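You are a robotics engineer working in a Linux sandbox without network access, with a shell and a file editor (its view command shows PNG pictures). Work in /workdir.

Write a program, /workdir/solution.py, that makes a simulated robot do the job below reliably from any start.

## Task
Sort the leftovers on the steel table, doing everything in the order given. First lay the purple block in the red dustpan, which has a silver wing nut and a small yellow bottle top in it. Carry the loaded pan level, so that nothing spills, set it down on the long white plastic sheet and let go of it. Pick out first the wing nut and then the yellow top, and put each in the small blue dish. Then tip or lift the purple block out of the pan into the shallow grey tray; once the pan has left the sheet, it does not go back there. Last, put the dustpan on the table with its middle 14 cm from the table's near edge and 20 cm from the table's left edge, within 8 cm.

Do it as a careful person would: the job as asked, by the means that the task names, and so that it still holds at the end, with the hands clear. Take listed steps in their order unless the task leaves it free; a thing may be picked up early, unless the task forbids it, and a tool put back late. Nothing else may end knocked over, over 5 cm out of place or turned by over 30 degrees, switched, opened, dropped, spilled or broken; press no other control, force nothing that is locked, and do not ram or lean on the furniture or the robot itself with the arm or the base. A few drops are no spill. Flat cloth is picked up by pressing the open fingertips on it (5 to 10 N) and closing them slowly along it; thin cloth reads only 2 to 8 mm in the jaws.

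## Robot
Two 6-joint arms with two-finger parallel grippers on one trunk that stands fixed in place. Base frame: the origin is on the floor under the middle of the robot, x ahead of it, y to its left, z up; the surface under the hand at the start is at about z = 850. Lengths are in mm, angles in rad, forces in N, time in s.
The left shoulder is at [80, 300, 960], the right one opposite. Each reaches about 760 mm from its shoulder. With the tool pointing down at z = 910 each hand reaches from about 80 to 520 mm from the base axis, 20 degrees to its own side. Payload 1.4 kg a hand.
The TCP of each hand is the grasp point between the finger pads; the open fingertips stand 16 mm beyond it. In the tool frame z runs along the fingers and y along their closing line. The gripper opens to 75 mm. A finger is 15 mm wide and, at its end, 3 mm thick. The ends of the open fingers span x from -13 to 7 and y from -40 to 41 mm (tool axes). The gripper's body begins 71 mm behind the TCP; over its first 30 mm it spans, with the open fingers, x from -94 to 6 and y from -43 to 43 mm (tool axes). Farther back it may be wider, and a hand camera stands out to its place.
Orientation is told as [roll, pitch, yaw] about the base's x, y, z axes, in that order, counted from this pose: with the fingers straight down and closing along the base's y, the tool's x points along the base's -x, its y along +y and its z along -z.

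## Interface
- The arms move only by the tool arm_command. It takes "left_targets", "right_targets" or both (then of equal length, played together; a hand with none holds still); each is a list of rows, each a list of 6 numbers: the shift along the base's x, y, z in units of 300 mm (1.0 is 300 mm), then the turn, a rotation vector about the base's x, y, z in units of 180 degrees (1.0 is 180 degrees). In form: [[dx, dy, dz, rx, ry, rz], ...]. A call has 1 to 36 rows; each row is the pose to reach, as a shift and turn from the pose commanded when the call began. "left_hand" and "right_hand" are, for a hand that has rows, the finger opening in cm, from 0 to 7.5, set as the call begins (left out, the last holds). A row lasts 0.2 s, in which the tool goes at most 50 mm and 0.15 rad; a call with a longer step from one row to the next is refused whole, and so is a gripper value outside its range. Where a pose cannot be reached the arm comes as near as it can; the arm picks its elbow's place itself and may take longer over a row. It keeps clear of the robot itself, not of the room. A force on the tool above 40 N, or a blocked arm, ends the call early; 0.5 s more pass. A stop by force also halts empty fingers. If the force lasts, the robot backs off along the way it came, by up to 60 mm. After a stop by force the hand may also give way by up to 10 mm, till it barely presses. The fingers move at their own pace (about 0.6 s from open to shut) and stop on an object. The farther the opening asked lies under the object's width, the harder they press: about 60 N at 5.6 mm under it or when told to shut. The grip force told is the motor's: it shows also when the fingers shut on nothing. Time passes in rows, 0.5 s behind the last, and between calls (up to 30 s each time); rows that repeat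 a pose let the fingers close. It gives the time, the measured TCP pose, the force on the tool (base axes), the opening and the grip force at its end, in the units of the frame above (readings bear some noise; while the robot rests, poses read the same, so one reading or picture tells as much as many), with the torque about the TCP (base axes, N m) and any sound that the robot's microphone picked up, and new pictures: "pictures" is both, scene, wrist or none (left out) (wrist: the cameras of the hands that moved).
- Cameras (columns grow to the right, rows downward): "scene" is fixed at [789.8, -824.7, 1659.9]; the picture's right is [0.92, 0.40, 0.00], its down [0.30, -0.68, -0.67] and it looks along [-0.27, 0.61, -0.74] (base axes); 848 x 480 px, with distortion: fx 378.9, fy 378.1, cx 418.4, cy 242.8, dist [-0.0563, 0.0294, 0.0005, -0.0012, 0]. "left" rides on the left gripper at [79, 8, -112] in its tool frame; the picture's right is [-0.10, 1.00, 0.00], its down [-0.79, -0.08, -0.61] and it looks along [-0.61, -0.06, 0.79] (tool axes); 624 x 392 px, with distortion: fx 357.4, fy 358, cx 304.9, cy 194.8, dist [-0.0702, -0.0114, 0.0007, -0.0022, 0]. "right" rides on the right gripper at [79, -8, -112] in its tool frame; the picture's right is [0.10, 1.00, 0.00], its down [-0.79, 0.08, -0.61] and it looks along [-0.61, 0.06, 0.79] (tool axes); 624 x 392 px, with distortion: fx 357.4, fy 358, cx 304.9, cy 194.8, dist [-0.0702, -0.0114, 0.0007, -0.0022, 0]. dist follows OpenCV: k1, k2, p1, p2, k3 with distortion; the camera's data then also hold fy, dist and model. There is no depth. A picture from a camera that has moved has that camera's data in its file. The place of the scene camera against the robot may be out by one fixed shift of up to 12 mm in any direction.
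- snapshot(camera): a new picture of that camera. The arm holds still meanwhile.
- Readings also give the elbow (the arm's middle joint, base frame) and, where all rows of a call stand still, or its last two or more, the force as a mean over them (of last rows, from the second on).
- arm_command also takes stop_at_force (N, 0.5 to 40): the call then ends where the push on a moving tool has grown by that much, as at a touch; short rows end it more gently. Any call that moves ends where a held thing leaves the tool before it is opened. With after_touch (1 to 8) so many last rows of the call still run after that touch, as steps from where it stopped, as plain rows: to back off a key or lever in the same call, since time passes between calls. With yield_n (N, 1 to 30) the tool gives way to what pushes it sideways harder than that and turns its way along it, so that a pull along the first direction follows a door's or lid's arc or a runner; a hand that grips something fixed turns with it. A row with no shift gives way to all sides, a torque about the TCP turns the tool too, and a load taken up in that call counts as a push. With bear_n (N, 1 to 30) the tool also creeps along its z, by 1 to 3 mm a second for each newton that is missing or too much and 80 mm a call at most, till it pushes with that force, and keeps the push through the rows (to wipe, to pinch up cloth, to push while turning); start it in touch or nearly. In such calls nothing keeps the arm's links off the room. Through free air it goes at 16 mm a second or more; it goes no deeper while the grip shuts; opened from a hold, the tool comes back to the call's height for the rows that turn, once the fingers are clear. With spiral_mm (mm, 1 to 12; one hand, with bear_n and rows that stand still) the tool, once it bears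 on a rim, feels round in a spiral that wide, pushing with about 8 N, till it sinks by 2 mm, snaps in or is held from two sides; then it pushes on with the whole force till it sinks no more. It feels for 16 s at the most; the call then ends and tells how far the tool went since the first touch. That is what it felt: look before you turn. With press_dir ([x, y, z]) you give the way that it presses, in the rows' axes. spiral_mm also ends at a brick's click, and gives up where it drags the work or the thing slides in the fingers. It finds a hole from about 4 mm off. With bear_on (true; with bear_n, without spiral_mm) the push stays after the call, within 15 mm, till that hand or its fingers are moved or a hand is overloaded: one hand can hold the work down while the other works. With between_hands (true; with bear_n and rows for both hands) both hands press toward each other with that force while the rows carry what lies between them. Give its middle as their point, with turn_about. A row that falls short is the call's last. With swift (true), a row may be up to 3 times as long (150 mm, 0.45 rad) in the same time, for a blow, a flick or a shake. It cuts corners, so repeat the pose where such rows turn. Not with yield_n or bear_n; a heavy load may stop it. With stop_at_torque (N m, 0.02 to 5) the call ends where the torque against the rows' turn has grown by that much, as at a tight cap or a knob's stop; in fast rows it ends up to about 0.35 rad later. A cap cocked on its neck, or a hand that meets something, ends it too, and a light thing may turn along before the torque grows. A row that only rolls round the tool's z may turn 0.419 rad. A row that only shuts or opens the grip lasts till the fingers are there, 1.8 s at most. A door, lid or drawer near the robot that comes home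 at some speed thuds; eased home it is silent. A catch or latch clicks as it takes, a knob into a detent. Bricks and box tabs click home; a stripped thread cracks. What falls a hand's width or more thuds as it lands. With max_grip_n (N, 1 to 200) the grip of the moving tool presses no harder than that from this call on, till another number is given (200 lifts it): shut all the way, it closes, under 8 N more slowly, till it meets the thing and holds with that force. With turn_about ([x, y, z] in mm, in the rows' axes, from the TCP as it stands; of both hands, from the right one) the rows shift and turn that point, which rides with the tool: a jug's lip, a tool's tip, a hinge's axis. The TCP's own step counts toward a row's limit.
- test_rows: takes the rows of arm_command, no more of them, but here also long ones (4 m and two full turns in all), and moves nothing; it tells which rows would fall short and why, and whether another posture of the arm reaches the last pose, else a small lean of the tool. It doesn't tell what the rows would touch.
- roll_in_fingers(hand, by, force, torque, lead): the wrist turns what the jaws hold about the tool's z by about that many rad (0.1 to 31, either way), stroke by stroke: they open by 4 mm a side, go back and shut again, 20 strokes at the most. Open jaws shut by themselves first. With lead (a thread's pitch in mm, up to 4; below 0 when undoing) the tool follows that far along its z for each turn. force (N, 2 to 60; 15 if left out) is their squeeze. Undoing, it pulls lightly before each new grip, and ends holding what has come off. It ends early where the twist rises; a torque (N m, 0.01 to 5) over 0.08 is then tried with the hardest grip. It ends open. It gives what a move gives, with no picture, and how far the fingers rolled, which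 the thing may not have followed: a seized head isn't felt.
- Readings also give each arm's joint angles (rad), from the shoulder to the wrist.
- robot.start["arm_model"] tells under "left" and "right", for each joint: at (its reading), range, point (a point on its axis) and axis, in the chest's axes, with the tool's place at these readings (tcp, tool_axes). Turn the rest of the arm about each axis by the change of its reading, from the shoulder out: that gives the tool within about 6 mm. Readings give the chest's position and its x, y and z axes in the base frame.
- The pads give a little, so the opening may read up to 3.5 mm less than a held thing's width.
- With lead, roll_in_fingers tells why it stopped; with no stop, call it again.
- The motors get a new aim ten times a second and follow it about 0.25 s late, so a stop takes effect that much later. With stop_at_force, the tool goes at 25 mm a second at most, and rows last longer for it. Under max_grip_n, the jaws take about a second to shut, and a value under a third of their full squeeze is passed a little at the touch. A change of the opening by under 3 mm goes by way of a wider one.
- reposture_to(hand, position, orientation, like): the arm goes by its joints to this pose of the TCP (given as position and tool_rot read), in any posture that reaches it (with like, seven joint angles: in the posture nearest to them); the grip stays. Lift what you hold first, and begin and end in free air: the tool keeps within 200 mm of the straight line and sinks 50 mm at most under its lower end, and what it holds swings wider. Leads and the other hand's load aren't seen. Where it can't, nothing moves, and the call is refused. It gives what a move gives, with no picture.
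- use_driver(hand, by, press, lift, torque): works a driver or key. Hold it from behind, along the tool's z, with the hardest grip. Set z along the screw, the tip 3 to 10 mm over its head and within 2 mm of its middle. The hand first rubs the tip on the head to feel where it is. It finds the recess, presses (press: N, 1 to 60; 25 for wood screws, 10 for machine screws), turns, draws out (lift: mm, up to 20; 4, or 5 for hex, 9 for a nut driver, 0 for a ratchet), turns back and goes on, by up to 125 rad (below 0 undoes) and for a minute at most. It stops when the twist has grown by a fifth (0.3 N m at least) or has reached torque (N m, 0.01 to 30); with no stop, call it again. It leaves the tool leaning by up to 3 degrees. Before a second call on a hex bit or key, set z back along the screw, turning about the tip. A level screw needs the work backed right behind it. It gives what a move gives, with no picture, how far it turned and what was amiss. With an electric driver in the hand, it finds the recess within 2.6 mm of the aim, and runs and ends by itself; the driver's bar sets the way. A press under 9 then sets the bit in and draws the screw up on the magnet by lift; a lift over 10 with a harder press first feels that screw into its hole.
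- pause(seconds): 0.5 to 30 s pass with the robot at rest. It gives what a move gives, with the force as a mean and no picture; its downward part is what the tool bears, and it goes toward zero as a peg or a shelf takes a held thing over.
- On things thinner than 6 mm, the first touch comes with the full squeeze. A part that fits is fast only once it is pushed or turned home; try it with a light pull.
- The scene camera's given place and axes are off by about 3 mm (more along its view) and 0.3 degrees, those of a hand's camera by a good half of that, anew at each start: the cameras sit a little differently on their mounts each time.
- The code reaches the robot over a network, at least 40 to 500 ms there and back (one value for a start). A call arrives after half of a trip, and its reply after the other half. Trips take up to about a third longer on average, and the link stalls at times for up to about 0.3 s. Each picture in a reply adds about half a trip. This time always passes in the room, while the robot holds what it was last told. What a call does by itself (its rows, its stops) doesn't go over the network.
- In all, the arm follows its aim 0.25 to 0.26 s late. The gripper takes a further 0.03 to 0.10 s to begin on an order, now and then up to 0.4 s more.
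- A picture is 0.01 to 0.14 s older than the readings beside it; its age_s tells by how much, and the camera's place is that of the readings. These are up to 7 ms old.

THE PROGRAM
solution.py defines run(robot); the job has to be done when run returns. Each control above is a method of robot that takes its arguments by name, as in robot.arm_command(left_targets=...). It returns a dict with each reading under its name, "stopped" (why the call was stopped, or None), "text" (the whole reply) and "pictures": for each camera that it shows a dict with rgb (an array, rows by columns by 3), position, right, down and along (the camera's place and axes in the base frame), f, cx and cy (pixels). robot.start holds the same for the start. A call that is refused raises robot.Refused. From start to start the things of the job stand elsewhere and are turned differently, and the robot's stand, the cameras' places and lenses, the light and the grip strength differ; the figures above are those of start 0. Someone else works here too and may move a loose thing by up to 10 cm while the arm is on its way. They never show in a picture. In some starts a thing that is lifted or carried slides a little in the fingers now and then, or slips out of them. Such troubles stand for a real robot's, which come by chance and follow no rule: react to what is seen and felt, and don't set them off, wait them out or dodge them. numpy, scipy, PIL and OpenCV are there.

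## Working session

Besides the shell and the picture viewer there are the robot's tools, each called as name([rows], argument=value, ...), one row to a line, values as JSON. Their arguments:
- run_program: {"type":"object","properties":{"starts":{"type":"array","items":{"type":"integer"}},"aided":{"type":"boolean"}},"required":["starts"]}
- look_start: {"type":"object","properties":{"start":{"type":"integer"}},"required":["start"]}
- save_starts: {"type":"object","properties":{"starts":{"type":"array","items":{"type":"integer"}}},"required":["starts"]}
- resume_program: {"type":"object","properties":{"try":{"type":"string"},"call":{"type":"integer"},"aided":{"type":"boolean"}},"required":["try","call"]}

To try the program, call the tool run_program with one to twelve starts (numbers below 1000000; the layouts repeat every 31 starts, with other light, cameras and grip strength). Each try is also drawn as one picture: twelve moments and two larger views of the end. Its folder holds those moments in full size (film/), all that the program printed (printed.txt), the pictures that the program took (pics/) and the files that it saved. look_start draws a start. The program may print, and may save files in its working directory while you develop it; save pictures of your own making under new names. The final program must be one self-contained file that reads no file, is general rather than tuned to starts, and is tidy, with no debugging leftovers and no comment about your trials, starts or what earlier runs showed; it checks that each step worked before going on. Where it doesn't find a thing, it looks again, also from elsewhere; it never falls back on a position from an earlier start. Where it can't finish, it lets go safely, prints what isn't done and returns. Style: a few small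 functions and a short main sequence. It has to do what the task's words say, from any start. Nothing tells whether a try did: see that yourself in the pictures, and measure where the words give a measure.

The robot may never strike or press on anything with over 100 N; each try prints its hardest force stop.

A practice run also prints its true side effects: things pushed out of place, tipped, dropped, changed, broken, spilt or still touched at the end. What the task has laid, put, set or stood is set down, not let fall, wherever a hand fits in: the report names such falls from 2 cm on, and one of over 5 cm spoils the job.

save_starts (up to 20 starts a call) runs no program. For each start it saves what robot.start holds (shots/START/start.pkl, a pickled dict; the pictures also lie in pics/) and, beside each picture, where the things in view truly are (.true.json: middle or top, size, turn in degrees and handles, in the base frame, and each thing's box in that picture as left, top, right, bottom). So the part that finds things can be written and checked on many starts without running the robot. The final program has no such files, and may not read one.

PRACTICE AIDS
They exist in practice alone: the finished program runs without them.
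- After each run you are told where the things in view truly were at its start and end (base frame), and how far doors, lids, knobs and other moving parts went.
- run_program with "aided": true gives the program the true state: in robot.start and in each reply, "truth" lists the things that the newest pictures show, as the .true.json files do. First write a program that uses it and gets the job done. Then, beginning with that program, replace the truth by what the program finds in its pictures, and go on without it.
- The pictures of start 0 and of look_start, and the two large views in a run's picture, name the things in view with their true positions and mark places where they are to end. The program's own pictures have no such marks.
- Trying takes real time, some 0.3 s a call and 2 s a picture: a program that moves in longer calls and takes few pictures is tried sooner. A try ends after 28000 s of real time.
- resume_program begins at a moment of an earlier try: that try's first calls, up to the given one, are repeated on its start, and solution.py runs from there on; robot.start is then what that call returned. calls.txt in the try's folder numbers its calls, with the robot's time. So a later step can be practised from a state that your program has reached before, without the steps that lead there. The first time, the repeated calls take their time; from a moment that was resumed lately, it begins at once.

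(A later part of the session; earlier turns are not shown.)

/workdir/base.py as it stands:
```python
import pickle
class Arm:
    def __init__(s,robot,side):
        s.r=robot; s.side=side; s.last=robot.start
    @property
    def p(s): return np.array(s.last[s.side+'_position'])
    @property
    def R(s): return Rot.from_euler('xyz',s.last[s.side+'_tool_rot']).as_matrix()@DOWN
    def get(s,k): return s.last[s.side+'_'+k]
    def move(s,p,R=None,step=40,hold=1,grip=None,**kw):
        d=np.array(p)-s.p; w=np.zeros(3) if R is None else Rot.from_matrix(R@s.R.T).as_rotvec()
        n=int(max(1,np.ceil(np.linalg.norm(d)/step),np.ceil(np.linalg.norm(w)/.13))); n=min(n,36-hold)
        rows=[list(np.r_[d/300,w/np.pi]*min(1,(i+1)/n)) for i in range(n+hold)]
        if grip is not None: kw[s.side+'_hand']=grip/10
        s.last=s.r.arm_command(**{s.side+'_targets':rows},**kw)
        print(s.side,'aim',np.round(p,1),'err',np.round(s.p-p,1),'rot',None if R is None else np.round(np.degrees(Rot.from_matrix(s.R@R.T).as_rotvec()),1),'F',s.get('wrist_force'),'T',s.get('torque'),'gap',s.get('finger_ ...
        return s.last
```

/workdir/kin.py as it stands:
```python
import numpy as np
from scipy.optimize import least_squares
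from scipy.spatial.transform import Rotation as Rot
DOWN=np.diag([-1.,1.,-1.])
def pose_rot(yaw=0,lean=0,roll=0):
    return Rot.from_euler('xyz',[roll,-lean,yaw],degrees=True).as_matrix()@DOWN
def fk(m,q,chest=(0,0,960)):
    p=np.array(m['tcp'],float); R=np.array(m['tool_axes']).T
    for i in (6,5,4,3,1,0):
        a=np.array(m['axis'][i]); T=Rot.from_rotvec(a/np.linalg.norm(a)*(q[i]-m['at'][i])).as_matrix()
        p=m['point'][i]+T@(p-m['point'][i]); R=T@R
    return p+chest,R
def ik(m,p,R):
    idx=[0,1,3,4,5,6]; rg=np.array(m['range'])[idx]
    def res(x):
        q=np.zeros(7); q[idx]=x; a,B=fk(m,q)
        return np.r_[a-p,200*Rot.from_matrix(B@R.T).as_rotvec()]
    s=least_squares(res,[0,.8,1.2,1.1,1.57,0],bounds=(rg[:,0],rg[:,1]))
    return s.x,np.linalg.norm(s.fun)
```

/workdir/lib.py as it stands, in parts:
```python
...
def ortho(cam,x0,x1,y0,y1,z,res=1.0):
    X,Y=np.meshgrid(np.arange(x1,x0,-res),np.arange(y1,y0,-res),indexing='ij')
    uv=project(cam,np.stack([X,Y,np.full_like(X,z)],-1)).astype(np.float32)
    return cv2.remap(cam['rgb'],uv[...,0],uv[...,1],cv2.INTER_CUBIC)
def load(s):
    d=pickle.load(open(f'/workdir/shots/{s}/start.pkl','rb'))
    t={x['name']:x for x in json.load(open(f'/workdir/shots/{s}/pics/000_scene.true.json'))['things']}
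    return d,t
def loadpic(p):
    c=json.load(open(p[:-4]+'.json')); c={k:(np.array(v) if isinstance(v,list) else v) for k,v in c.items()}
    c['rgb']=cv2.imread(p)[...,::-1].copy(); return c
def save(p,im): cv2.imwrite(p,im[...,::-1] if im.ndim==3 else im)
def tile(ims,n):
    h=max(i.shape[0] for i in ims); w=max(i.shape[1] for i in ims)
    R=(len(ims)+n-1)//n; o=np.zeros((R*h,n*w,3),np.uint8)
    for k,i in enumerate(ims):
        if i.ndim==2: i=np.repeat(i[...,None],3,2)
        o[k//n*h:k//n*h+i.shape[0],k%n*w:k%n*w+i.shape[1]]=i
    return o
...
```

View /tmp/m.png

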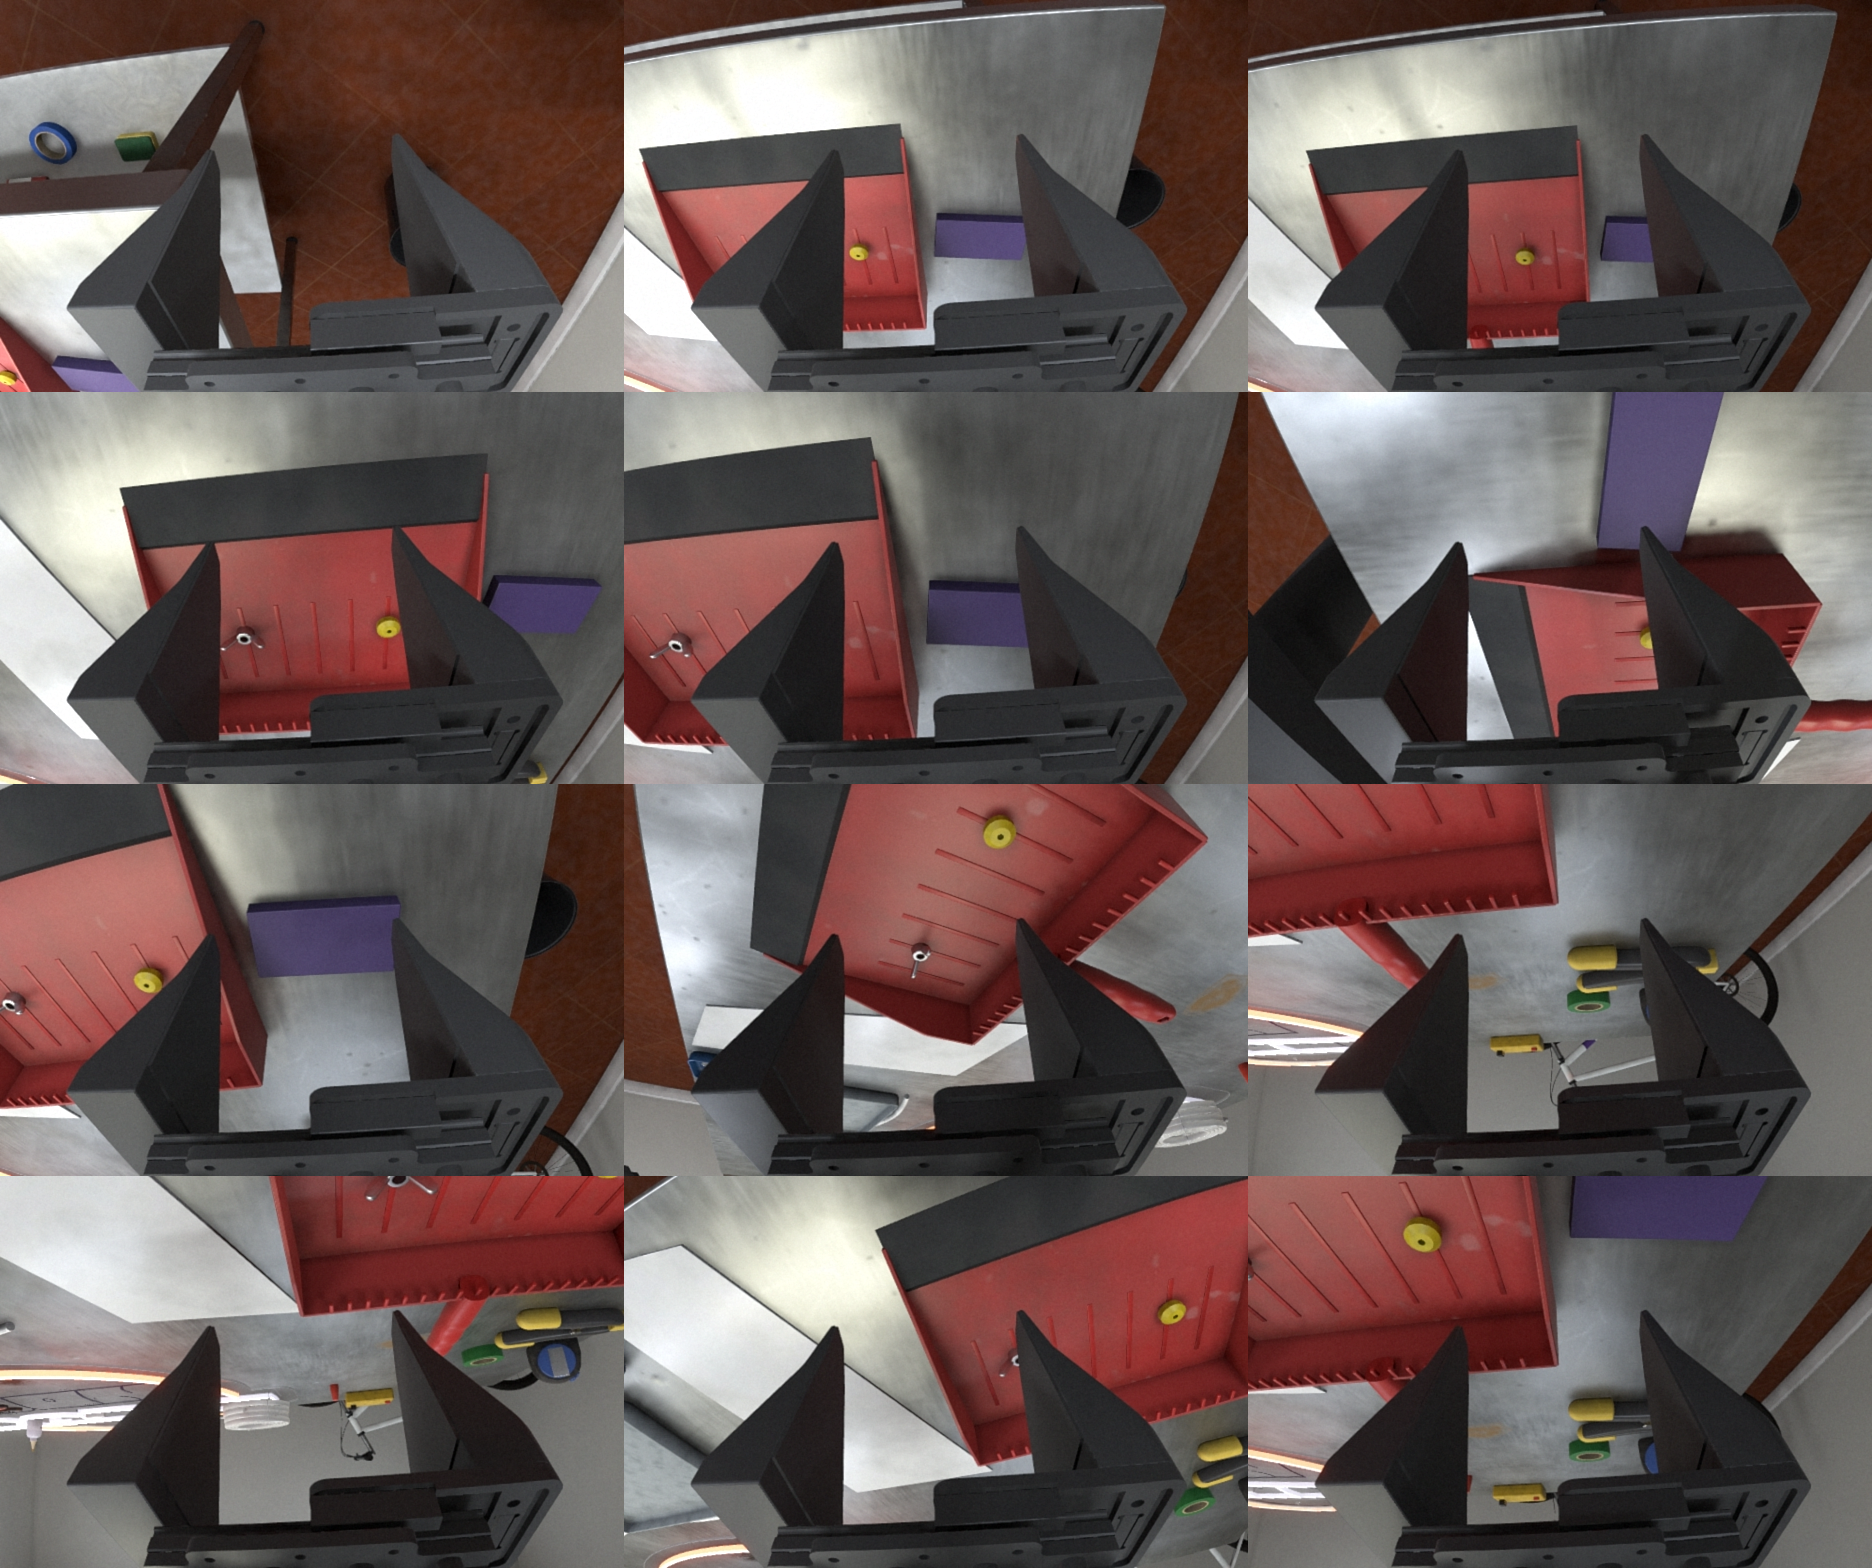

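View /tmp/n.png

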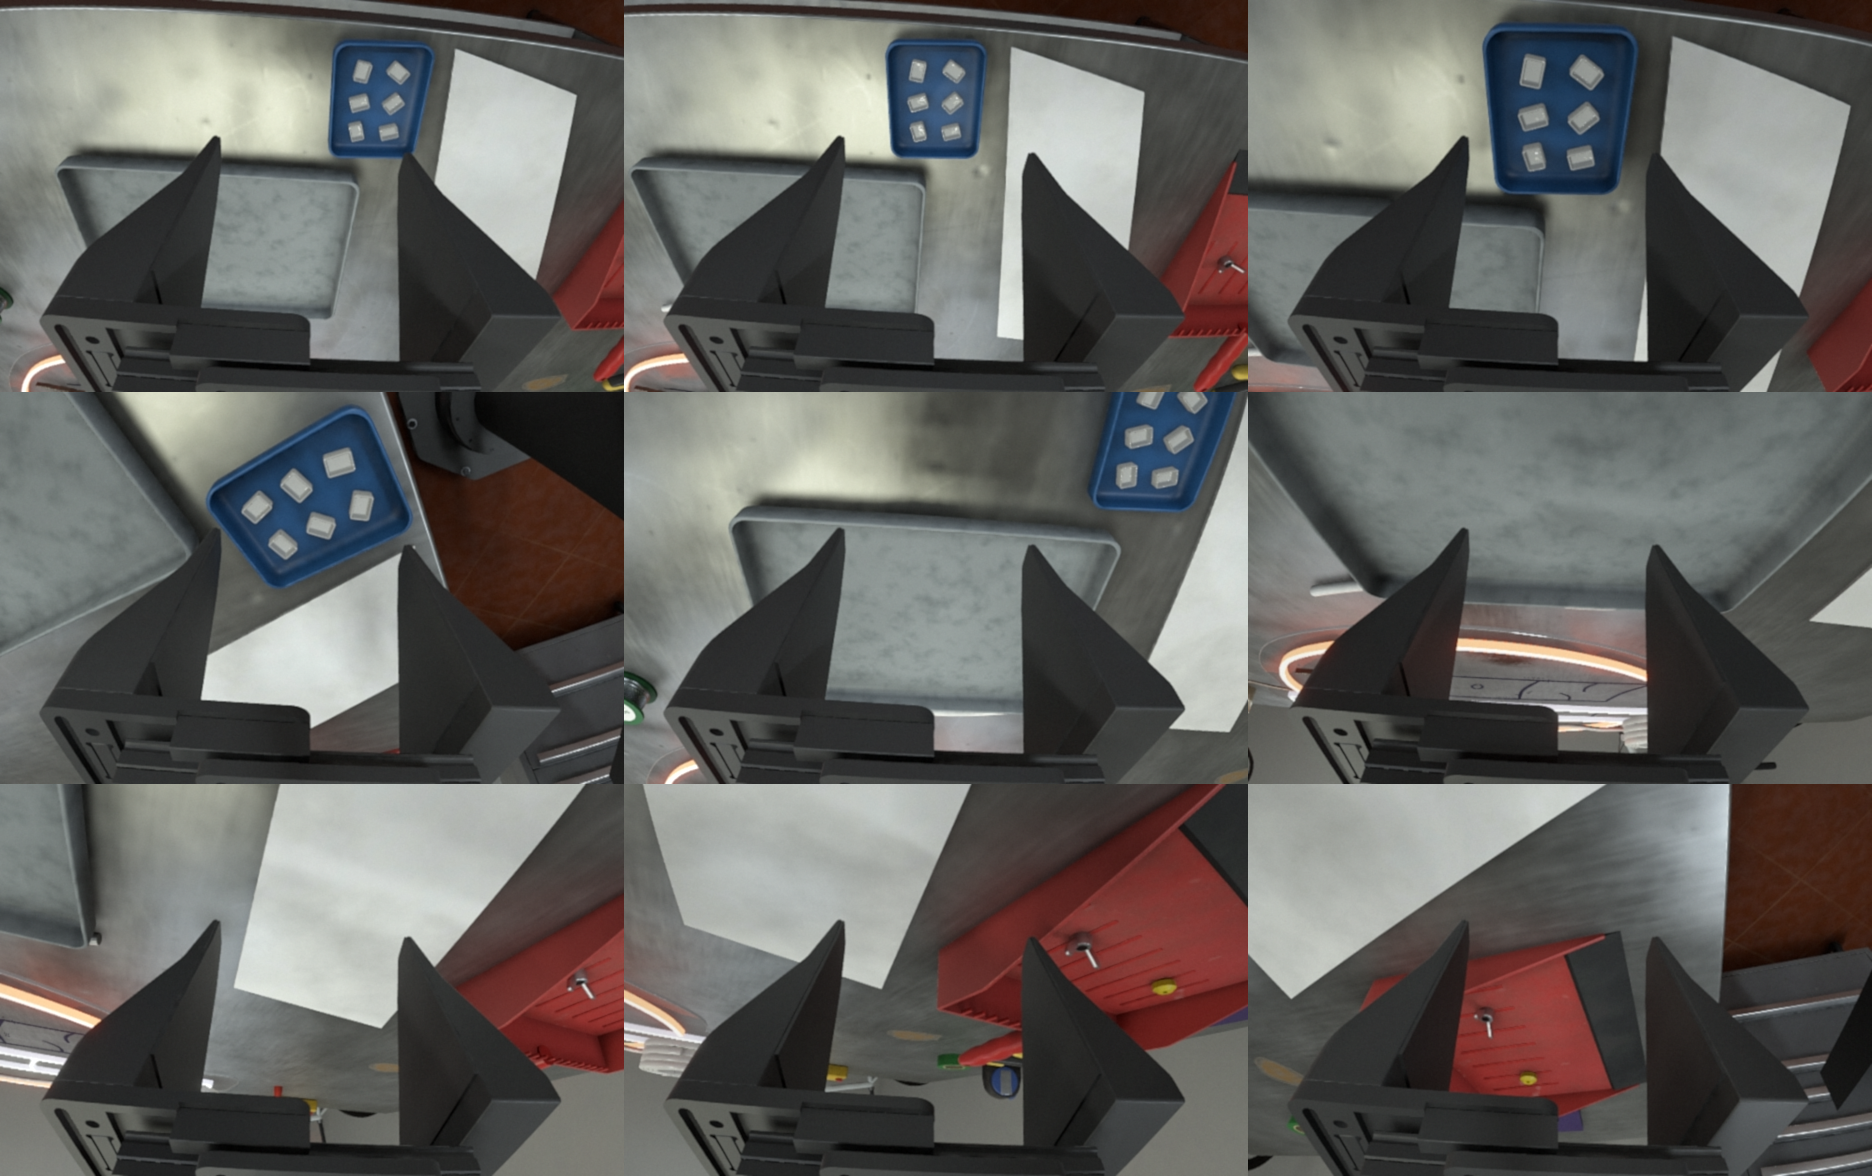

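```bash
cd /workdir; cat runs/004_start4/calls.txt | cut -c1-250 | sed -n 14,34p; python3 -c "
from lib import *
from kin import *
np.set_printoptions(precision=2,suppress=True)
log=pickle.load(open('runs/004_start4/log.pkl','rb'))
d,t=load(4)
for l in log[1:]:
    s=list(l['pictures'])[0]
    p,R=fk(d['arm_model'][s],l[s+'_joint angles'])
    print(s,l[s+'_joint angles'],p-l[s+'_position'],[x for x in l['text'].split('\n')[17:] if 'chest' not in x and 'allow' not in x])
"
```

```text
14 25.2 s arm_command
15 26.7 s arm_command
16 29.5 s arm_command
17 30.8 s arm_command
18 33.8 s arm_command
19 35.1 s arm_command
20 37.7 s arm_command
21 39.0 s arm_command
22 41.3 s arm_command
23 42.7 s arm_command
24 45.4 s arm_command
25 46.6 s arm_command
26 49.7 s arm_command
27 51.8 s arm_command
28 53.2 s arm_command
29 54.6 s arm_command
30 55.8 s arm_command
31 57.6 s arm_command
32 58.9 s arm_command
33 61.9 s arm_command
34 63.2 s arm_command
left [0.0, 0.368, 0.0, 1.307, 1.47, 1.574, 0.003] [-0.36 -0.14  0.05] []
left [0.122, 0.412, 0.0, 1.241, 1.525, 1.571, 0.124] [ 0.25 -0.05  0.01] ['right_elbow: [107.1, -326.0, 1222.1]']
left [0.349, 0.714, 0.0, 0.934, 1.496, 1.567, 0.349] [-0.17 -0.3  -0.04] []
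left [0.003, 0.705, 0.0, 1.07, 1.367, 1.573, 0.005] [ 0.02  0.1  -0.08] []
left [0.035, 0.693, 0.0, 1.093, 1.358, 1.573, -1.539] [-0.    0.1  -0.23] []
left [-0.051, 0.922, 0.0, 0.667, 1.487, 1.576, -0.147] [ 0.01  0.02 -0.4 ] ['right_elbow: [107.1, -326.0, 1222.1]']
left [0.22, 0.803, 0.0, 0.737, 1.407, 1.377, -0.81] [ 0.   -0.1  -0.07] []
left [0.061, 0.698, 0.0, 1.051, 0.792, 1.606, 0.052] [-0.08  0.23  0.09] []
left [0.588, 0.717, 0.0, 1.019, 0.789, 1.941, 0.473] [0.1  0.08 0.53] []
left [0.59, 0.862, 0.0, 0.637, 1.499, 1.648, 0.316] [-0.45 -0.42 -0.06] ['right_elbow: [107.1, -326.0, 1222.1]']
left [0.056, 0.682, 0.0, 1.079, 0.939, 1.593, 0.047] [ 0.25 -0.59  0.18] []
right [-0.003, 0.363, 0.0, 1.309, 1.471, 1.573, -0.002] [ 0.19 -0.1   0.05] []
right [0.14, 0.408, 0.0, 1.244, 1.52, 1.573, 0.141] [0.57 0.04 0.53] ['right hand out of reach, approached as far as the arm can: row 1 (row 1: joint 4 at its end (1 is at the shoulder); short by 30.0 mm and 0.035 rad)']
right [0.133, 0.489, 0.0, 1.464, 1.201, 1.571, 0.131] [-0.13 -0.19  0.06] []
right [0.239, 0.426, 0.0, 1.545, 1.171, 1.571, -0.808] [ 0.12 -0.29 -0.33] []
right [-0.187, 0.651, 0.0, 1.04, 1.445, 1.573, -0.185] [ 0.33  0.07 -0.09] []
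right [-0.173, 0.73, 0.0, 1.108, 0.892, 1.497, -0.15] [-0.11 -0.32  0.35] []
right [0.305, 0.689, 0.0, 1.15, 0.86, 1.553, -0.045] [ 0.23  0.13 -0.26] []
right [0.494, 0.826, 0.0, 0.937, 0.859, 1.555, -0.024] [-0.21  0.11 -0.88] []
right [0.59, 0.871, 0.0, 0.639, 1.489, 1.475, -0.627] [-0.09 -0.45 -0.29] []
```

```bash
cd /workdir; python3 -c "
from lib import *
from kin import *
np.set_printoptions(precision=2,suppress=True)
log=pickle.load(open('runs/004_start4/log.pkl','rb'))
for l in log[1:]:
    for x in l['text'].split('\n'):
        if 'reach' in x: print(x)
def crop(f,x0,y0,x1,y1,k):
    im=cv2.resize(loadpic('runs/004_start4/pics/'+f+'.png')['rgb'][y0:y1,x0:x1],None,fx=k,fy=k,interpolation=cv2.INTER_CUBIC); return im
save('/tmp/m.png',crop('003_scene',280,150,680,430,4))
"
```

```text
left hand out of reach, approached as far as the arm can: row 1 (row 1: joint 4 at its end (1 is at the shoulder); short by 28.0 mm and 0.035 rad)
left hand out of reach, approached as far as the arm can: row 3 (row 3: joint 4 at its end (1 is at the shoulder); short by 2.0 mm and 0.07 rad)
left hand out of reach, approached as far as the arm can: row 1 (row 1: joint 4 at its end (1 is at the shoulder); short by 19.0 mm and 0.087 rad)
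right hand out of reach, approached as far as the arm can: row 1 (row 1: joint 4 at its end (1 is at the shoulder); short by 30.0 mm and 0.035 rad)
```

View /tmp/m.png

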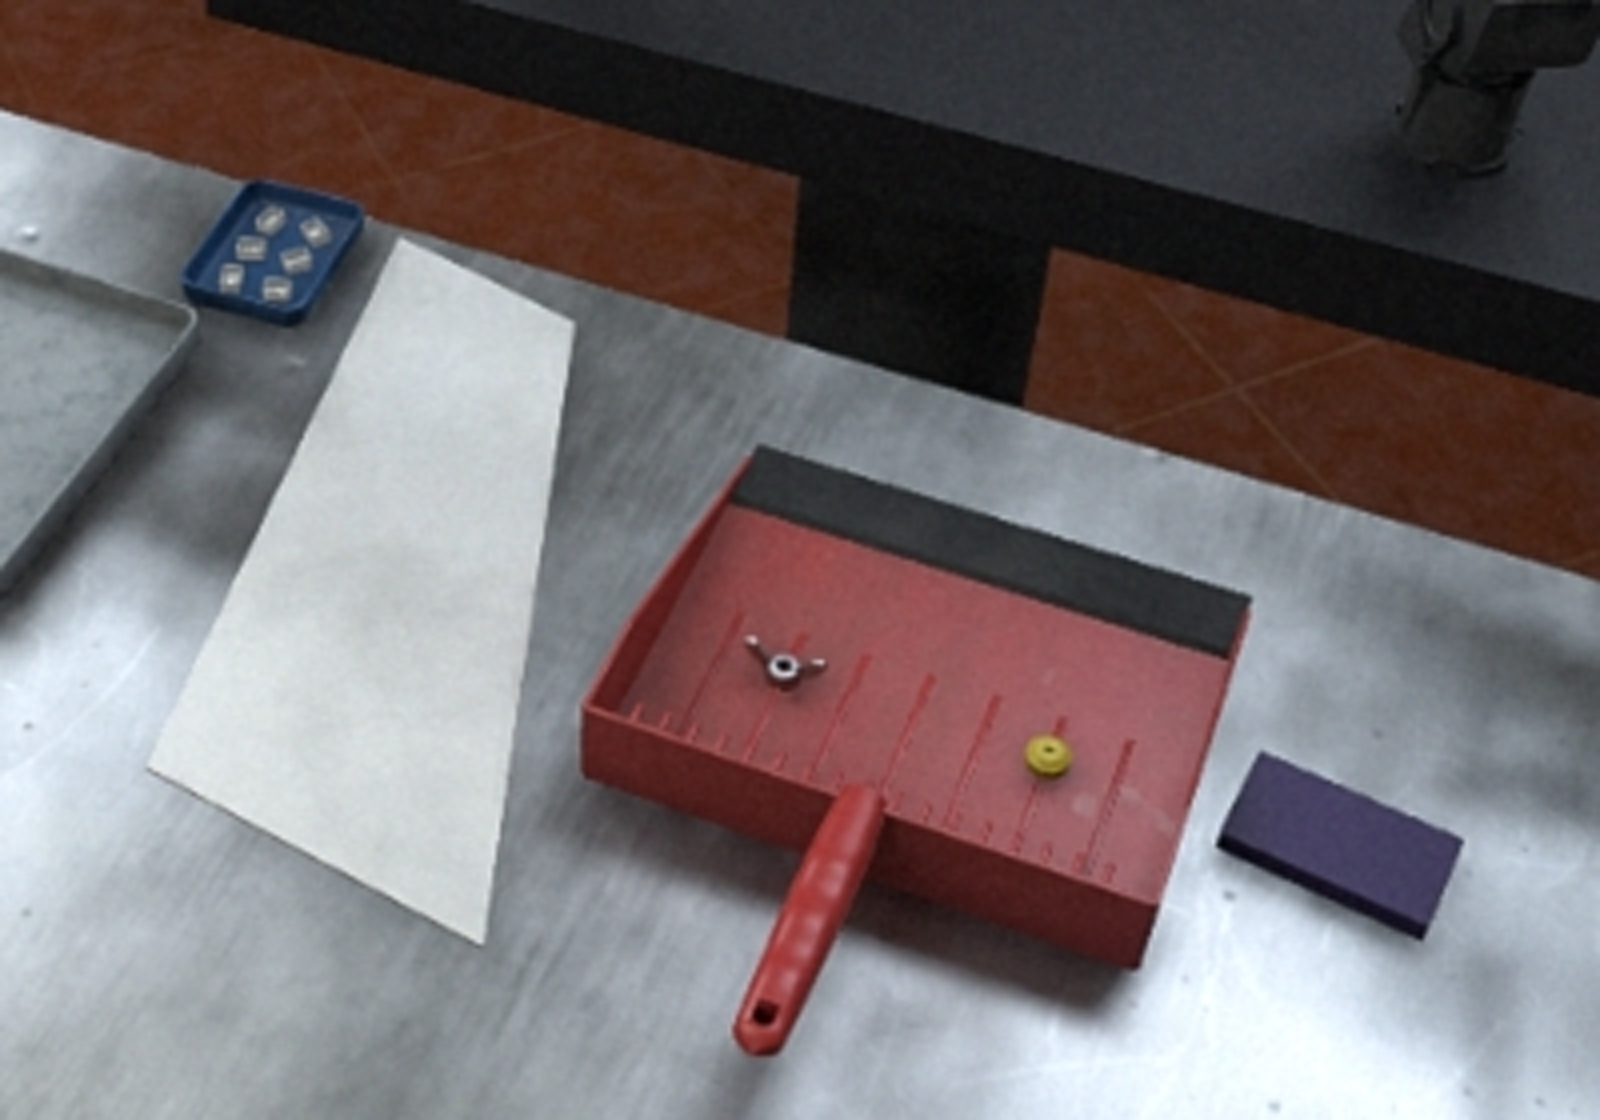

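```bash
cd /workdir
python3 -c "
from lib import *
ims=[]
for s in (13,24,9):
    d,t=load(s); o=np.array(t['dustpan']['centre'])-[598,150,882]
    im=ortho(d['pictures']['scene'],330+o[0],800+o[0],-560+o[1],500+o[1],853,1.0)[::1].copy()
    for x in range(350,800,50): cv2.line(im,(0,800-x),(12,800-x),(0,255,0)); cv2.putText(im,str(x),(14,804-x),0,.4,(0,255,0))
    for y in range(-550,500,50): cv2.line(im,(500-y,0),(500-y,12),(0,255,0)); cv2.putText(im,str(y),(488-y,24),0,.4,(0,255,0))
    ims.append(im)
save('/tmp/m.png',tile(ims[:2],1))"
```

```text
(no output)
```

View /tmp/m.png

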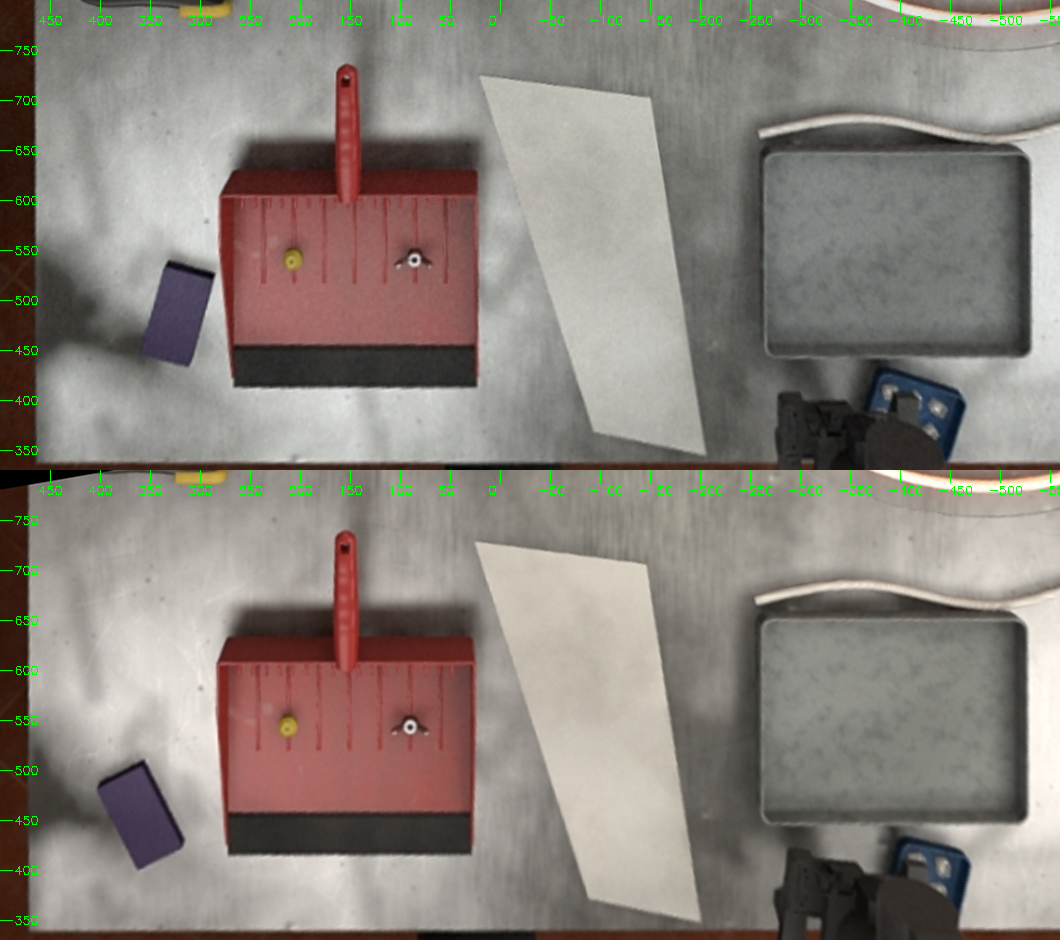

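```bash
cd /workdir; cat kin.py base.py > solution.py; cat >> solution.py <<'E'
def run(robot):
    L,R=Arm(robot,'left'),Arm(robot,'right'); log=[]
    def truth(names=()):
        r=robot.snapshot(camera='scene'); log.append(r); t={x['name']:x for x in r['truth']}
        for n in names: print('   TRUE',n,{k:t[n].get(k) for k in('centre','size','yaw','tilt','foot_top_z')} if n in t else None)
        return t
    def go(a,p,o,pic=True,**kw):
        a.move(p,pose_rot(*o),**kw); r=a.move(p,pose_rot(*o),pictures='wrist' if pic else 'none')
        if pic: log.append(r)
    def grip(a,g,**kw):
        log.append(a.move(a.p,None,grip=g,hold=5,pictures='wrist',**kw)); print('   grip force',a.get('grasp_force'))
    B,P,N,Y='purple acrylic block','dustpan','wing nut','yellow bottle top'
    L.move([280,450,1000],pose_rot()); R.move([280,-450,1000],pose_rot())
    for g in (0,30,75): grip(L,g); grip(R,g)
    t=truth(); b=np.array(t[B]['centre']); yaw=(t[B]['yaw']+90)%180-90; c=np.array(t[P]['centre'])-[38,0,32]
    o=(yaw,20)
    go(L,b+[0,0,70],o); go(L,b+[0,0,35],o); go(L,b+[0,0,11],o,step=10); grip(L,0)
    go(L,b+[0,0,90],o); truth([B])
    o=(0,20); q=c+[-30,4,10]
    go(L,q+[0,0,90],o); go(L,q+[0,0,25],o); L.move(q+[0,0,9],pose_rot(*o),step=5); truth([B]); grip(L,62); go(L,q+[0,0,90],o); truth([B,P])
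    o=(0,35); w=c+[15,121,28]
    go(L,w+[0,0,70],o,grip=30); go(L,w,o,step=15); grip(L,0); truth([P])
    L.move(w+[0,0,15],None,step=5); truth([P]); go(L,w+[0,0,40],o,step=8); truth([P,N,Y,B])
    w2=w+[-30,-235,3]
    go(L,w2+[0,0,40],o,step=15); truth([P,N,Y,B]); L.move(w2+[0,0,-2],pose_rot(*o),step=6); truth([P]); grip(L,25); go(L,w2+[0,0,80],o,step=20)
    L.move([350,400,1000],pose_rot(0,10)); t=truth([P,N,Y,B])
    d=np.array(t['dish for end caps']['top']); a=np.radians(t['dish for end caps']['yaw']); e=np.array([np.cos(a),np.sin(a),0])
    for n,o,s in ((N,(65,15),1),(Y,(20,25),-1)):
        t=truth(); p=np.array(t[n]['centre']); p[2]=857
        go(R,p+[0,0,90],o,grip=40); go(R,p+[0,0,45],o); go(R,p+[0,0,17],o,step=10); grip(R,0,max_grip_n=20); truth([n]); go(R,p+[0,0,90],o); truth([n,P])
        q=d+12*s*e
        go(R,q+[0,0,90],o); go(R,q+[0,0,45],o); go(R,q+[0,0,25],o,step=8); truth([n]); grip(R,R.get('finger_gap')+8); go(R,q+[0,0,90],o); truth([n])
    t=truth(); b=np.array(t[B]['centre']); o=((t[B]['yaw']+90)%180-90,25)
    go(R,b+[0,0,90],o,grip=75,max_grip_n=200); go(R,b+[0,0,35],o); go(R,b+[0,0,11],o,step=10); grip(R,0); go(R,b+[0,0,90],o); truth([B,P])
    q=np.array(t['tray for cut strokes']['top'])+[0,0,6]
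    go(R,q+[0,0,90],o); go(R,q+[0,0,25],o); R.move(q+[0,0,9],pose_rot(*o),step=5); truth([B]); grip(R,62); go(R,q+[0,0,90],o); truth([B])
    R.move([280,-450,1000],pose_rot())
    pickle.dump(log,open('log.pkl','wb'))
E
```

```text
(no output)
```

run_program(starts=[24], aided=true)

```text
start 24: the program ran to its end; ended at 154 s after 118 calls; force stops 0; side effects: none; picture: runs/005_start24/film.png
truly, at the start (base frame, mm): purple acrylic block middle [471.0, 355.0, 856.0], turned 27.0 degrees; dustpan middle [598.0, 150.0, 882.0], turned 180.0 degrees; white acrylic offcut middle [550.0, -85.0, 851.0], turned 90.0 degrees; wing nut middle [560.0, 90.0, 863.0], turned 90.0 degrees; dish for end caps top [398.0, -415.0, 854.0], turned 167.0 degrees; yellow bottle top middle [560.0, 210.0, 859.0], turned 90.0 degrees; tray for cut strokes top [570.0, -380.0, 853.0], turned -180.0 degrees; bare back strip of the steel table top [495.0, -500.0, 850.0], turned 90.0 degrees; silicone end cap middle [379.0, -397.0, 857.0], turned -49.0 degrees; silicone end cap middle [402.0, -403.0, 857.0], turned -151.0 degrees; silicone end cap middle [425.0, -408.0, 857.0], turned -178.0 degrees; silicone end cap middle [373.0, -422.0, 857.0], turned -115.0 degrees; silicone end cap middle [396.0, -428.0, 857.0], turned -176.0 degrees; silicone end cap middle [419.0, -433.0, 857.0], turned -88.0 degrees; length of soft neon flex middle [686.0, -411.0, 855.0]
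truly, at the end (base frame, mm): purple acrylic block middle [570.0, -380.0, 860.0], turned -6.0 degrees; dustpan middle [566.0, -92.0, 885.0], turned 176.0 degrees; white acrylic offcut middle [550.0, -85.0, 851.0], turned 90.0 degrees; wing nut middle [517.0, -140.0, 862.0], turned 56.0 degrees; dish for end caps top [398.0, -416.0, 854.0], turned 167.0 degrees; yellow bottle top middle [409.0, -415.0, 863.0], turned 83.0 degrees; tray for cut strokes top [570.0, -380.0, 853.0], turned 180.0 degrees; bare back strip of the steel table top [495.0, -500.0, 850.0], turned 90.0 degrees; silicone end cap middle [373.0, -423.0, 857.0], turned -115.0 degrees; silicone end cap middle [379.0, -398.0, 857.0], turned -49.0 degrees; silicone end cap middle [396.0, -429.0, 857.0], turned -176.0 degrees; silicone end cap middle [401.0, -401.0, 857.0], turned -151.0 degrees; silicone end cap middle [420.0, -437.0, 857.0], turned -79.0 degrees; silicone end cap middle [426.0, -409.0, 857.0], turned -178.0 degrees; length of soft neon flex middle [686.0, -411.0, 855.0]
.05, 0.01, -0.09] gap 74.6 None
right aim [500. -85. 898.] err [-1.3 -0.1 -4.5] rot [-0.2  0.6  0.1] F [1.9, 1.1, 1.9] T [-0.03, 0.02, -0.02] gap 74.6 None
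right aim [500. -85. 874.] err [1.3 1.6 4.6] rot [ 0.4 -0.4  0.2] F [0.2, 0.3, 2.0] T [0.0, 0.05, 0.0] gap 74.6 None
right aim [500. -85. 874.] err [1.  1.1 2.6] rot [ 0.3 -0.4  0.1] F [3.6, 2.3, 5.9] T [-0.15, 0.18, -0.03] gap 74.6 None
right aim [501.  -83.9 876.6] err [-0.4 -1.4 -0.6] rot None F [0.7, 0.3, 3.4] T [-0.07, 0.1, -0.01] gap 49.7 None
   grip force 50.0
right aim [500. -85. 953.] err [ -4.5  -2.1 -17.3] rot [-1.   1.9  0.2] F [-3.5, -2.6, -2.2] T [-0.02, -0.07, -0.02] gap 49.7 None
right aim [500. -85. 953.] err [-0.9  0.6 -4.4] rot [-0.3  0.6 -0.2] F [0.6, -0.3, -2.1] T [-0.03, -0.04, 0.05] gap 49.7 None
   TRUE purple acrylic block {'centre': [498.0, -86.0, 935.0], 'size': [90.0, 50.0, 12.0], 'yaw': -6.0, 'tilt': 1, 'foot_top_z': [927.0, 942.0]}
   TRUE dustpan {'centre': [566.0, -92.0, 885.0], 'size': [343.0, 245.0, 64.0], 'yaw': 176.0, 'tilt': 0, 'foot_top_z': [853.0, 917.0]}
right aim [ 570. -380.  949.] err [-1.3 -2.3 10. ] rot [ 0.7 -1.1 -0.4] F [-5.7, 1.5, -3.2] T [-0.02, -0.03, -0.05] gap 49.7 None
right aim [ 570. -380.  949.] err [-0.5  0.3  2. ] rot [ 0.3 -0.1 -0.2] F [-5.2, 0.8, -2.2] T [0.04, -0.01, 0.0] gap 49.7 None
right aim [ 570. -380.  884.] err [2.5 0.2 4. ] rot [ 0.2 -0.4 -0.1] F [-1.0, -0.5, 0.9] T [0.04, 0.04, -0.02] gap 49.7 None
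right aim [ 570. -380.  884.] err [-0.1  1.1 -2. ] rot [0.  0.1 0.1] F [1.4, -0.1, 1.2] T [0.06, 0.01, -0.06] gap 49.7 None
right aim [ 570. -380.  868.] err [2.2 0.5 5.1] rot [-0.1 -0.6  0.1] F [0.6, -1.7, 2.6] T [0.06, 0.13, -0.05] gap 49.7 None
   TRUE purple acrylic block {'centre': [570.0, -380.0, 860.0], 'size': [90.0, 50.0, 12.0], 'yaw': -6.0, 'tilt': 1, 'foot_top_z': [854.0, 867.0]}
right aim [ 572.2 -379.5  873.1] err [0.3 0.4 0.2] rot None F [-5.6, -0.4, 0.3] T [0.02, -0.01, -0.02] gap 61.7 None
   grip force 0.1
right aim [ 570. -380.  949.] err [ -1.7   2.1 -10.2] rot [0.2 0.7 0.2] F [-6.4, 0.7, -3.6] T [0.03, -0.09, 0.02] gap 61.7 None
right aim [ 570. -380.  949.] err [0.1 0.3 3.5] rot [-0.  -0.2  0.1] F [-7.3, 1.1, -2.4] T [0.01, -0.04, -0.05] gap 61.7 None
   TRUE purple acrylic block {'centre': [570.0, -380.0, 860.0], 'size': [90.0, 50.0, 12.0], 'yaw': -6.0, 'tilt': 0, 'foot_top_z': [854.0, 866.0]}
right aim [ 280 -450 1000] err [ 4.5  2.5 -0.7] rot [ 0.1  0.3 -0.2] F [4.1, -2.3, 1.5] T [0.03, -0.06, -0.05] gap 61.7 None
```

```bash
cd /workdir; sed -n '24,92p' runs/005_start24/printed.txt | sed -E "s/ rot (\[[^]]*\]|None)//; s/ None$//; s/'size': \[[^]]*\], //; s/\.0([],])/\1/g; s/ +/ /g" | cut -c1-150
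```

```text
left aim [471. 355. 946.] err [ 0.9 0.7 -3.2] F [-0.2, 0.7, -3.2] T [0.02, -0.05, 0] gap 49.9
 TRUE purple acrylic block {'centre': [470, 356, 931], 'yaw': 27, 'tilt': 1, 'foot_top_z': [924, 938]}
left aim [530. 154. 950.] err [ 0.2 0.7 10.1] F [-3.2, 1.4, -0.9] T [-0.01, -0.03, 0.06] gap 49.9
left aim [530. 154. 950.] err [-0.5 1.3 -0.3] F [-7.6, 2.4, -2.7] T [-0.03, -0.07, 0.05] gap 49.9
left aim [530. 154. 885.] err [ 0.3 0.2 -3.3] F [6, -1.7, 0.3] T [0.02, 0.07, -0.01] gap 49.9
left aim [530. 154. 885.] err [-0.3 0.5 -5.3] F [5.2, -1.8, -0.6] T [0.03, 0.02, 0.03] gap 49.9
left aim [530. 154. 869.] err [ 0.3 -0.5 3.8] F [4.1, -1, 0] T [0.01, 0.1, -0.01] gap 49.9
 TRUE purple acrylic block {'centre': [530, 155, 861], 'yaw': -1, 'tilt': 1, 'foot_top_z': [854, 867]}
left aim [530.3 153.5 872.8] err [-0.1 0. 0.2] F [6.8, -1.2, 0.6] T [0.01, 0.05, 0] gap 61.9
 grip force 0.0
left aim [530. 154. 950.] err [ 0.9 -0.5 3.8] F [-4.5, 2.1, -2.9] T [-0.06, -0.07, -0.03] gap 61.9
left aim [530. 154. 950.] err [0.3 0.1 4.8] F [-6, 2.3, -2.2] T [-0.04, -0.03, 0.01] gap 61.9
 TRUE purple acrylic block {'centre': [530, 155, 860], 'yaw': -1, 'tilt': 0, 'foot_top_z': [854, 866]}
 TRUE dustpan {'centre': [598, 150, 882], 'yaw': -180, 'tilt': 0, 'foot_top_z': [850, 914]}
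left aim [575. 271. 948.] err [ 0.6 -0.2 -10.1] F [6.9, -1.8, 1.8] T [0.01, 0.09, 0.01] gap 29.8
left aim [575. 271. 948.] err [-1.1 -1. 0.8] F [4.8, -1.8, 2.2] T [0.04, 0.07, 0.07] gap 29.8
left aim [575. 271. 878.] err [ 1.4 -0.4 12.3] F [-0.1, -0.5, 1.7] T [0.01, 0.04, 0.06] gap 29.8
left aim [575. 271. 878.] err [-1.3 0.3 -1.9] F [-3.1, -1, 1.2] T [0.01, -0.01, 0.02] gap 29.8
left aim [573.7 271.3 876.1] err [ 1.2 -3. 0.3] F [-3.3, -0.4, 0.6] T [-0.35, 0.13, 0.19] gap 2.6
 grip force 50.3
 TRUE dustpan {'centre': [593, 146, 882], 'yaw': 177, 'tilt': 0, 'foot_top_z': [850, 914]}
left aim [575. 271. 893.] err [ 0.2 -0.4 -9.9] F [-3, -0.4, -2.4] T [-0.08, -0.25, 0.1] gap 2.6
 TRUE dustpan {'centre': [592, 147, 885], 'yaw': 177, 'tilt': 1, 'foot_top_z': [849, 921]}
left aim [575. 271. 918.] err [ -7. 5.9 -17. ] F [2.2, 0.3, -6.3] T [0.15, -0.21, 0.08] gap 2.6
left aim [575. 271. 918.] err [-3.8 5. -2.7] F [-2.3, -0.1, -5.5] T [0.31, -0.16, -0.02] gap 2.6
 TRUE dustpan {'centre': [587, 155, 909], 'yaw': 176, 'tilt': 5, 'foot_top_z': [862, 956]}
 TRUE wing nut {'centre': [547, 99, 887], 'yaw': 87, 'tilt': 5, 'foot_top_z': [875, 898]}
 TRUE yellow bottle top {'centre': [553, 219, 893], 'yaw': 86, 'tilt': 5, 'foot_top_z': [886, 899]}
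 TRUE purple acrylic block {'centre': [521, 165, 890], 'yaw': -4, 'tilt': 5, 'foot_top_z': [880, 900]}
left aim [545. 36. 921.] err [0.6 3.6 8.9] F [-4.2, 3.6, -4.5] T [0.3, -0.11, -0.05] gap 2.6
left aim [545. 36. 921.] err [0.5 1.2 2.7] F [1.3, -1.8, -1.7] T [0.43, -0.05, -0.01] gap 2.6
 TRUE dustpan {'centre': [564, -82, 916], 'yaw': 177, 'tilt': 8, 'foot_top_z': [855, 976]}
 TRUE wing nut {'centre': [527, -138, 888], 'yaw': 88, 'tilt': 8, 'foot_top_z': [877, 900]}
 TRUE yellow bottle top {'centre': [532, -18, 894], 'yaw': 87, 'tilt': 8, 'foot_top_z': [886, 901]}
 TRUE purple acrylic block {'centre': [501, -72, 887], 'yaw': -4, 'tilt': 8, 'foot_top_z': [874, 899]}
left aim [545. 36. 879.] err [ 3.6 -8. 13. ] F [-3.9, 2.7, -0.2] T [0.08, 0.23, 0.05] gap 2.6
 TRUE dustpan {'centre': [564, -93, 893], 'yaw': 176, 'tilt': 3, 'foot_top_z': [853, 932]}
left aim [548.6 28. 892. ] err [ 1.1 -1.1 0. ] F [-4.7, 3.2, -0.2] T [0.06, 0.1, -0.03] gap 24.7
 grip force 0.1
left aim [545. 36. 961.] err [ 4.1 -2. 2.3] F [-3.2, 2.3, -2] T [-0.09, 0, -0.04] gap 24.7
left aim [545. 36. 961.] err [ 0.6 -0.2 3.2] F [4, -2.3, 2.6] T [-0.01, 0.02, 0.03] gap 24.7
left aim [ 350 400 1000] err [ 1.2 0.4 -7.2] F [0.2, -0.5, -1] T [0.04, 0.02, 0.07] gap 24.7
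 TRUE dustpan {'centre': [566, -93, 885], 'yaw': 176, 'tilt': 0, 'foot_top_z': [853, 917]}
 TRUE wing nut {'centre': [526, -151, 866], 'yaw': 87, 'tilt': 0, 'foot_top_z': [857, 876]}
 TRUE yellow bottle top {'centre': [532, -31, 862], 'yaw': 86, 'tilt': 0, 'foot_top_z': [857, 868]}
 TRUE purple acrylic block {'centre': [500, -85, 863], 'yaw': -4, 'tilt': 0, 'foot_top_z': [857, 869]}
right aim [ 526. -151. 947.] err [-0.7 -1.5 5.9] F [-7.9, -2.8, -1.6] T [-0.05, -0.03, -0.04] gap 40.1
right aim [ 526. -151. 947.] err [-0.6 -0.7 -0.6] F [-5.9, -1.5, -1.3] T [-0.01, 0.01, -0.07] gap 40.1
right aim [ 526. -151. 902.] err [ -0.2 -0.4 -12.7] F [8.1, 1.5, 0.7] T [-0.02, 0.02, -0.01] gap 40.1
right aim [ 526. -151. 902.] err [-0.3 -0.4 2. ] F [4.6, 1.8, -0.3] T [0.03, -0.03, 0.01] gap 40.1
right aim [ 526. -151. 874.] err [-0.5 0.1 1. ] F [-3.9, -1.7, -1.1] T [-0.03, -0.03, -0.01] gap 40.1
right aim [ 526. -151. 874.] err [1.5 1.1 7.8] F [3.4, 0.2, 0.3] T [-0.04, 0, 0.01] gap 40.1
right aim [ 527.5 -149.9 881.8] err [-0.7 0.4 -2.8] F [-2.2, -0.9, 1.2] T [-0.02, -0.05, 0.01] gap 11.8
 grip force 18.8
 TRUE wing nut {'centre': [527, -148, 866], 'yaw': 60, 'tilt': 2, 'foot_top_z': [856, 876]}
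right aim [ 526. -151. 947.] err [0.9 0.5 4.4] F [0.8, 1.2, 0.2] T [0.03, -0.02, 0.01] gap 0.0 stopped in row 3 (right hand): the held thing left the 
right aim [ 526. -151. 947.] err [-1.6 -0.7 -0.2] F [-10.2, -3.2, -3.5] T [0, -0.08, 0.02] gap 0.0
 TRUE wing nut {'centre': [517, -141, 862], 'yaw': 56, 'tilt': 114, 'foot_top_z': [852, 872]}
 TRUE dustpan {'centre': [566, -93, 885], 'yaw': 176, 'tilt': 0, 'foot_top_z': [853, 917]}
right aim [ 386.3 -412.3 944. ] err [ 2.5 -0.5 -3.9] F [4.7, -1, 0.5] T [-0.07, 0.01, -0.03] gap 0.0
right aim [ 386.3 -412.3 944. ] err [ 0.1 1.2 -0.4] F [3.5, -0.5, -1] T [-0.05, -0.04, -0.02] gap 0.0
right aim [ 386.3 -412.3 899. ] err [0.9 1.2 8.6] F [0.4, 0.1, 2.4] T [0.02, 0.03, 0.04] gap 0.0
right aim [ 386.3 -412.3 899. ] err [-1.1 1.1 -1.5] F [0.3, 1, 1.5] T [0.05, 0.03, -0.01] gap 0.0
right aim [ 386.3 -412.3 879. ] err [ 0.6 -0.5 1.1] F [-0.9, 0.5, 1.6] T [0.02, 0.02, 0] gap 0.0
right aim [ 386.3 -412.3 879. ] err [ 0.2 -0.3 0.1] F [-0.6, -0.3, 1.6] T [0.05, 0.02, 0.01] gap 0.0
 TRUE wing nut {'centre': [517, -141, 862], 'yaw': 56, 'tilt': 114, 'foot_top_z': [852, 872]}
right aim [ 386.5 -412.6 879.1] err [-1.4 0.3 -1.6] F [1.3, 0.1, 1.3] T [0.02, -0.01, 0.05] gap 7.9
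 grip force 0.0
right aim [ 386.3 -412.3 944. ] err [-1.9 -0.7 -6.2] F [1.8, 0.4, -1.2] T [0.03, -0.02, -0.02] gap 7.9
```

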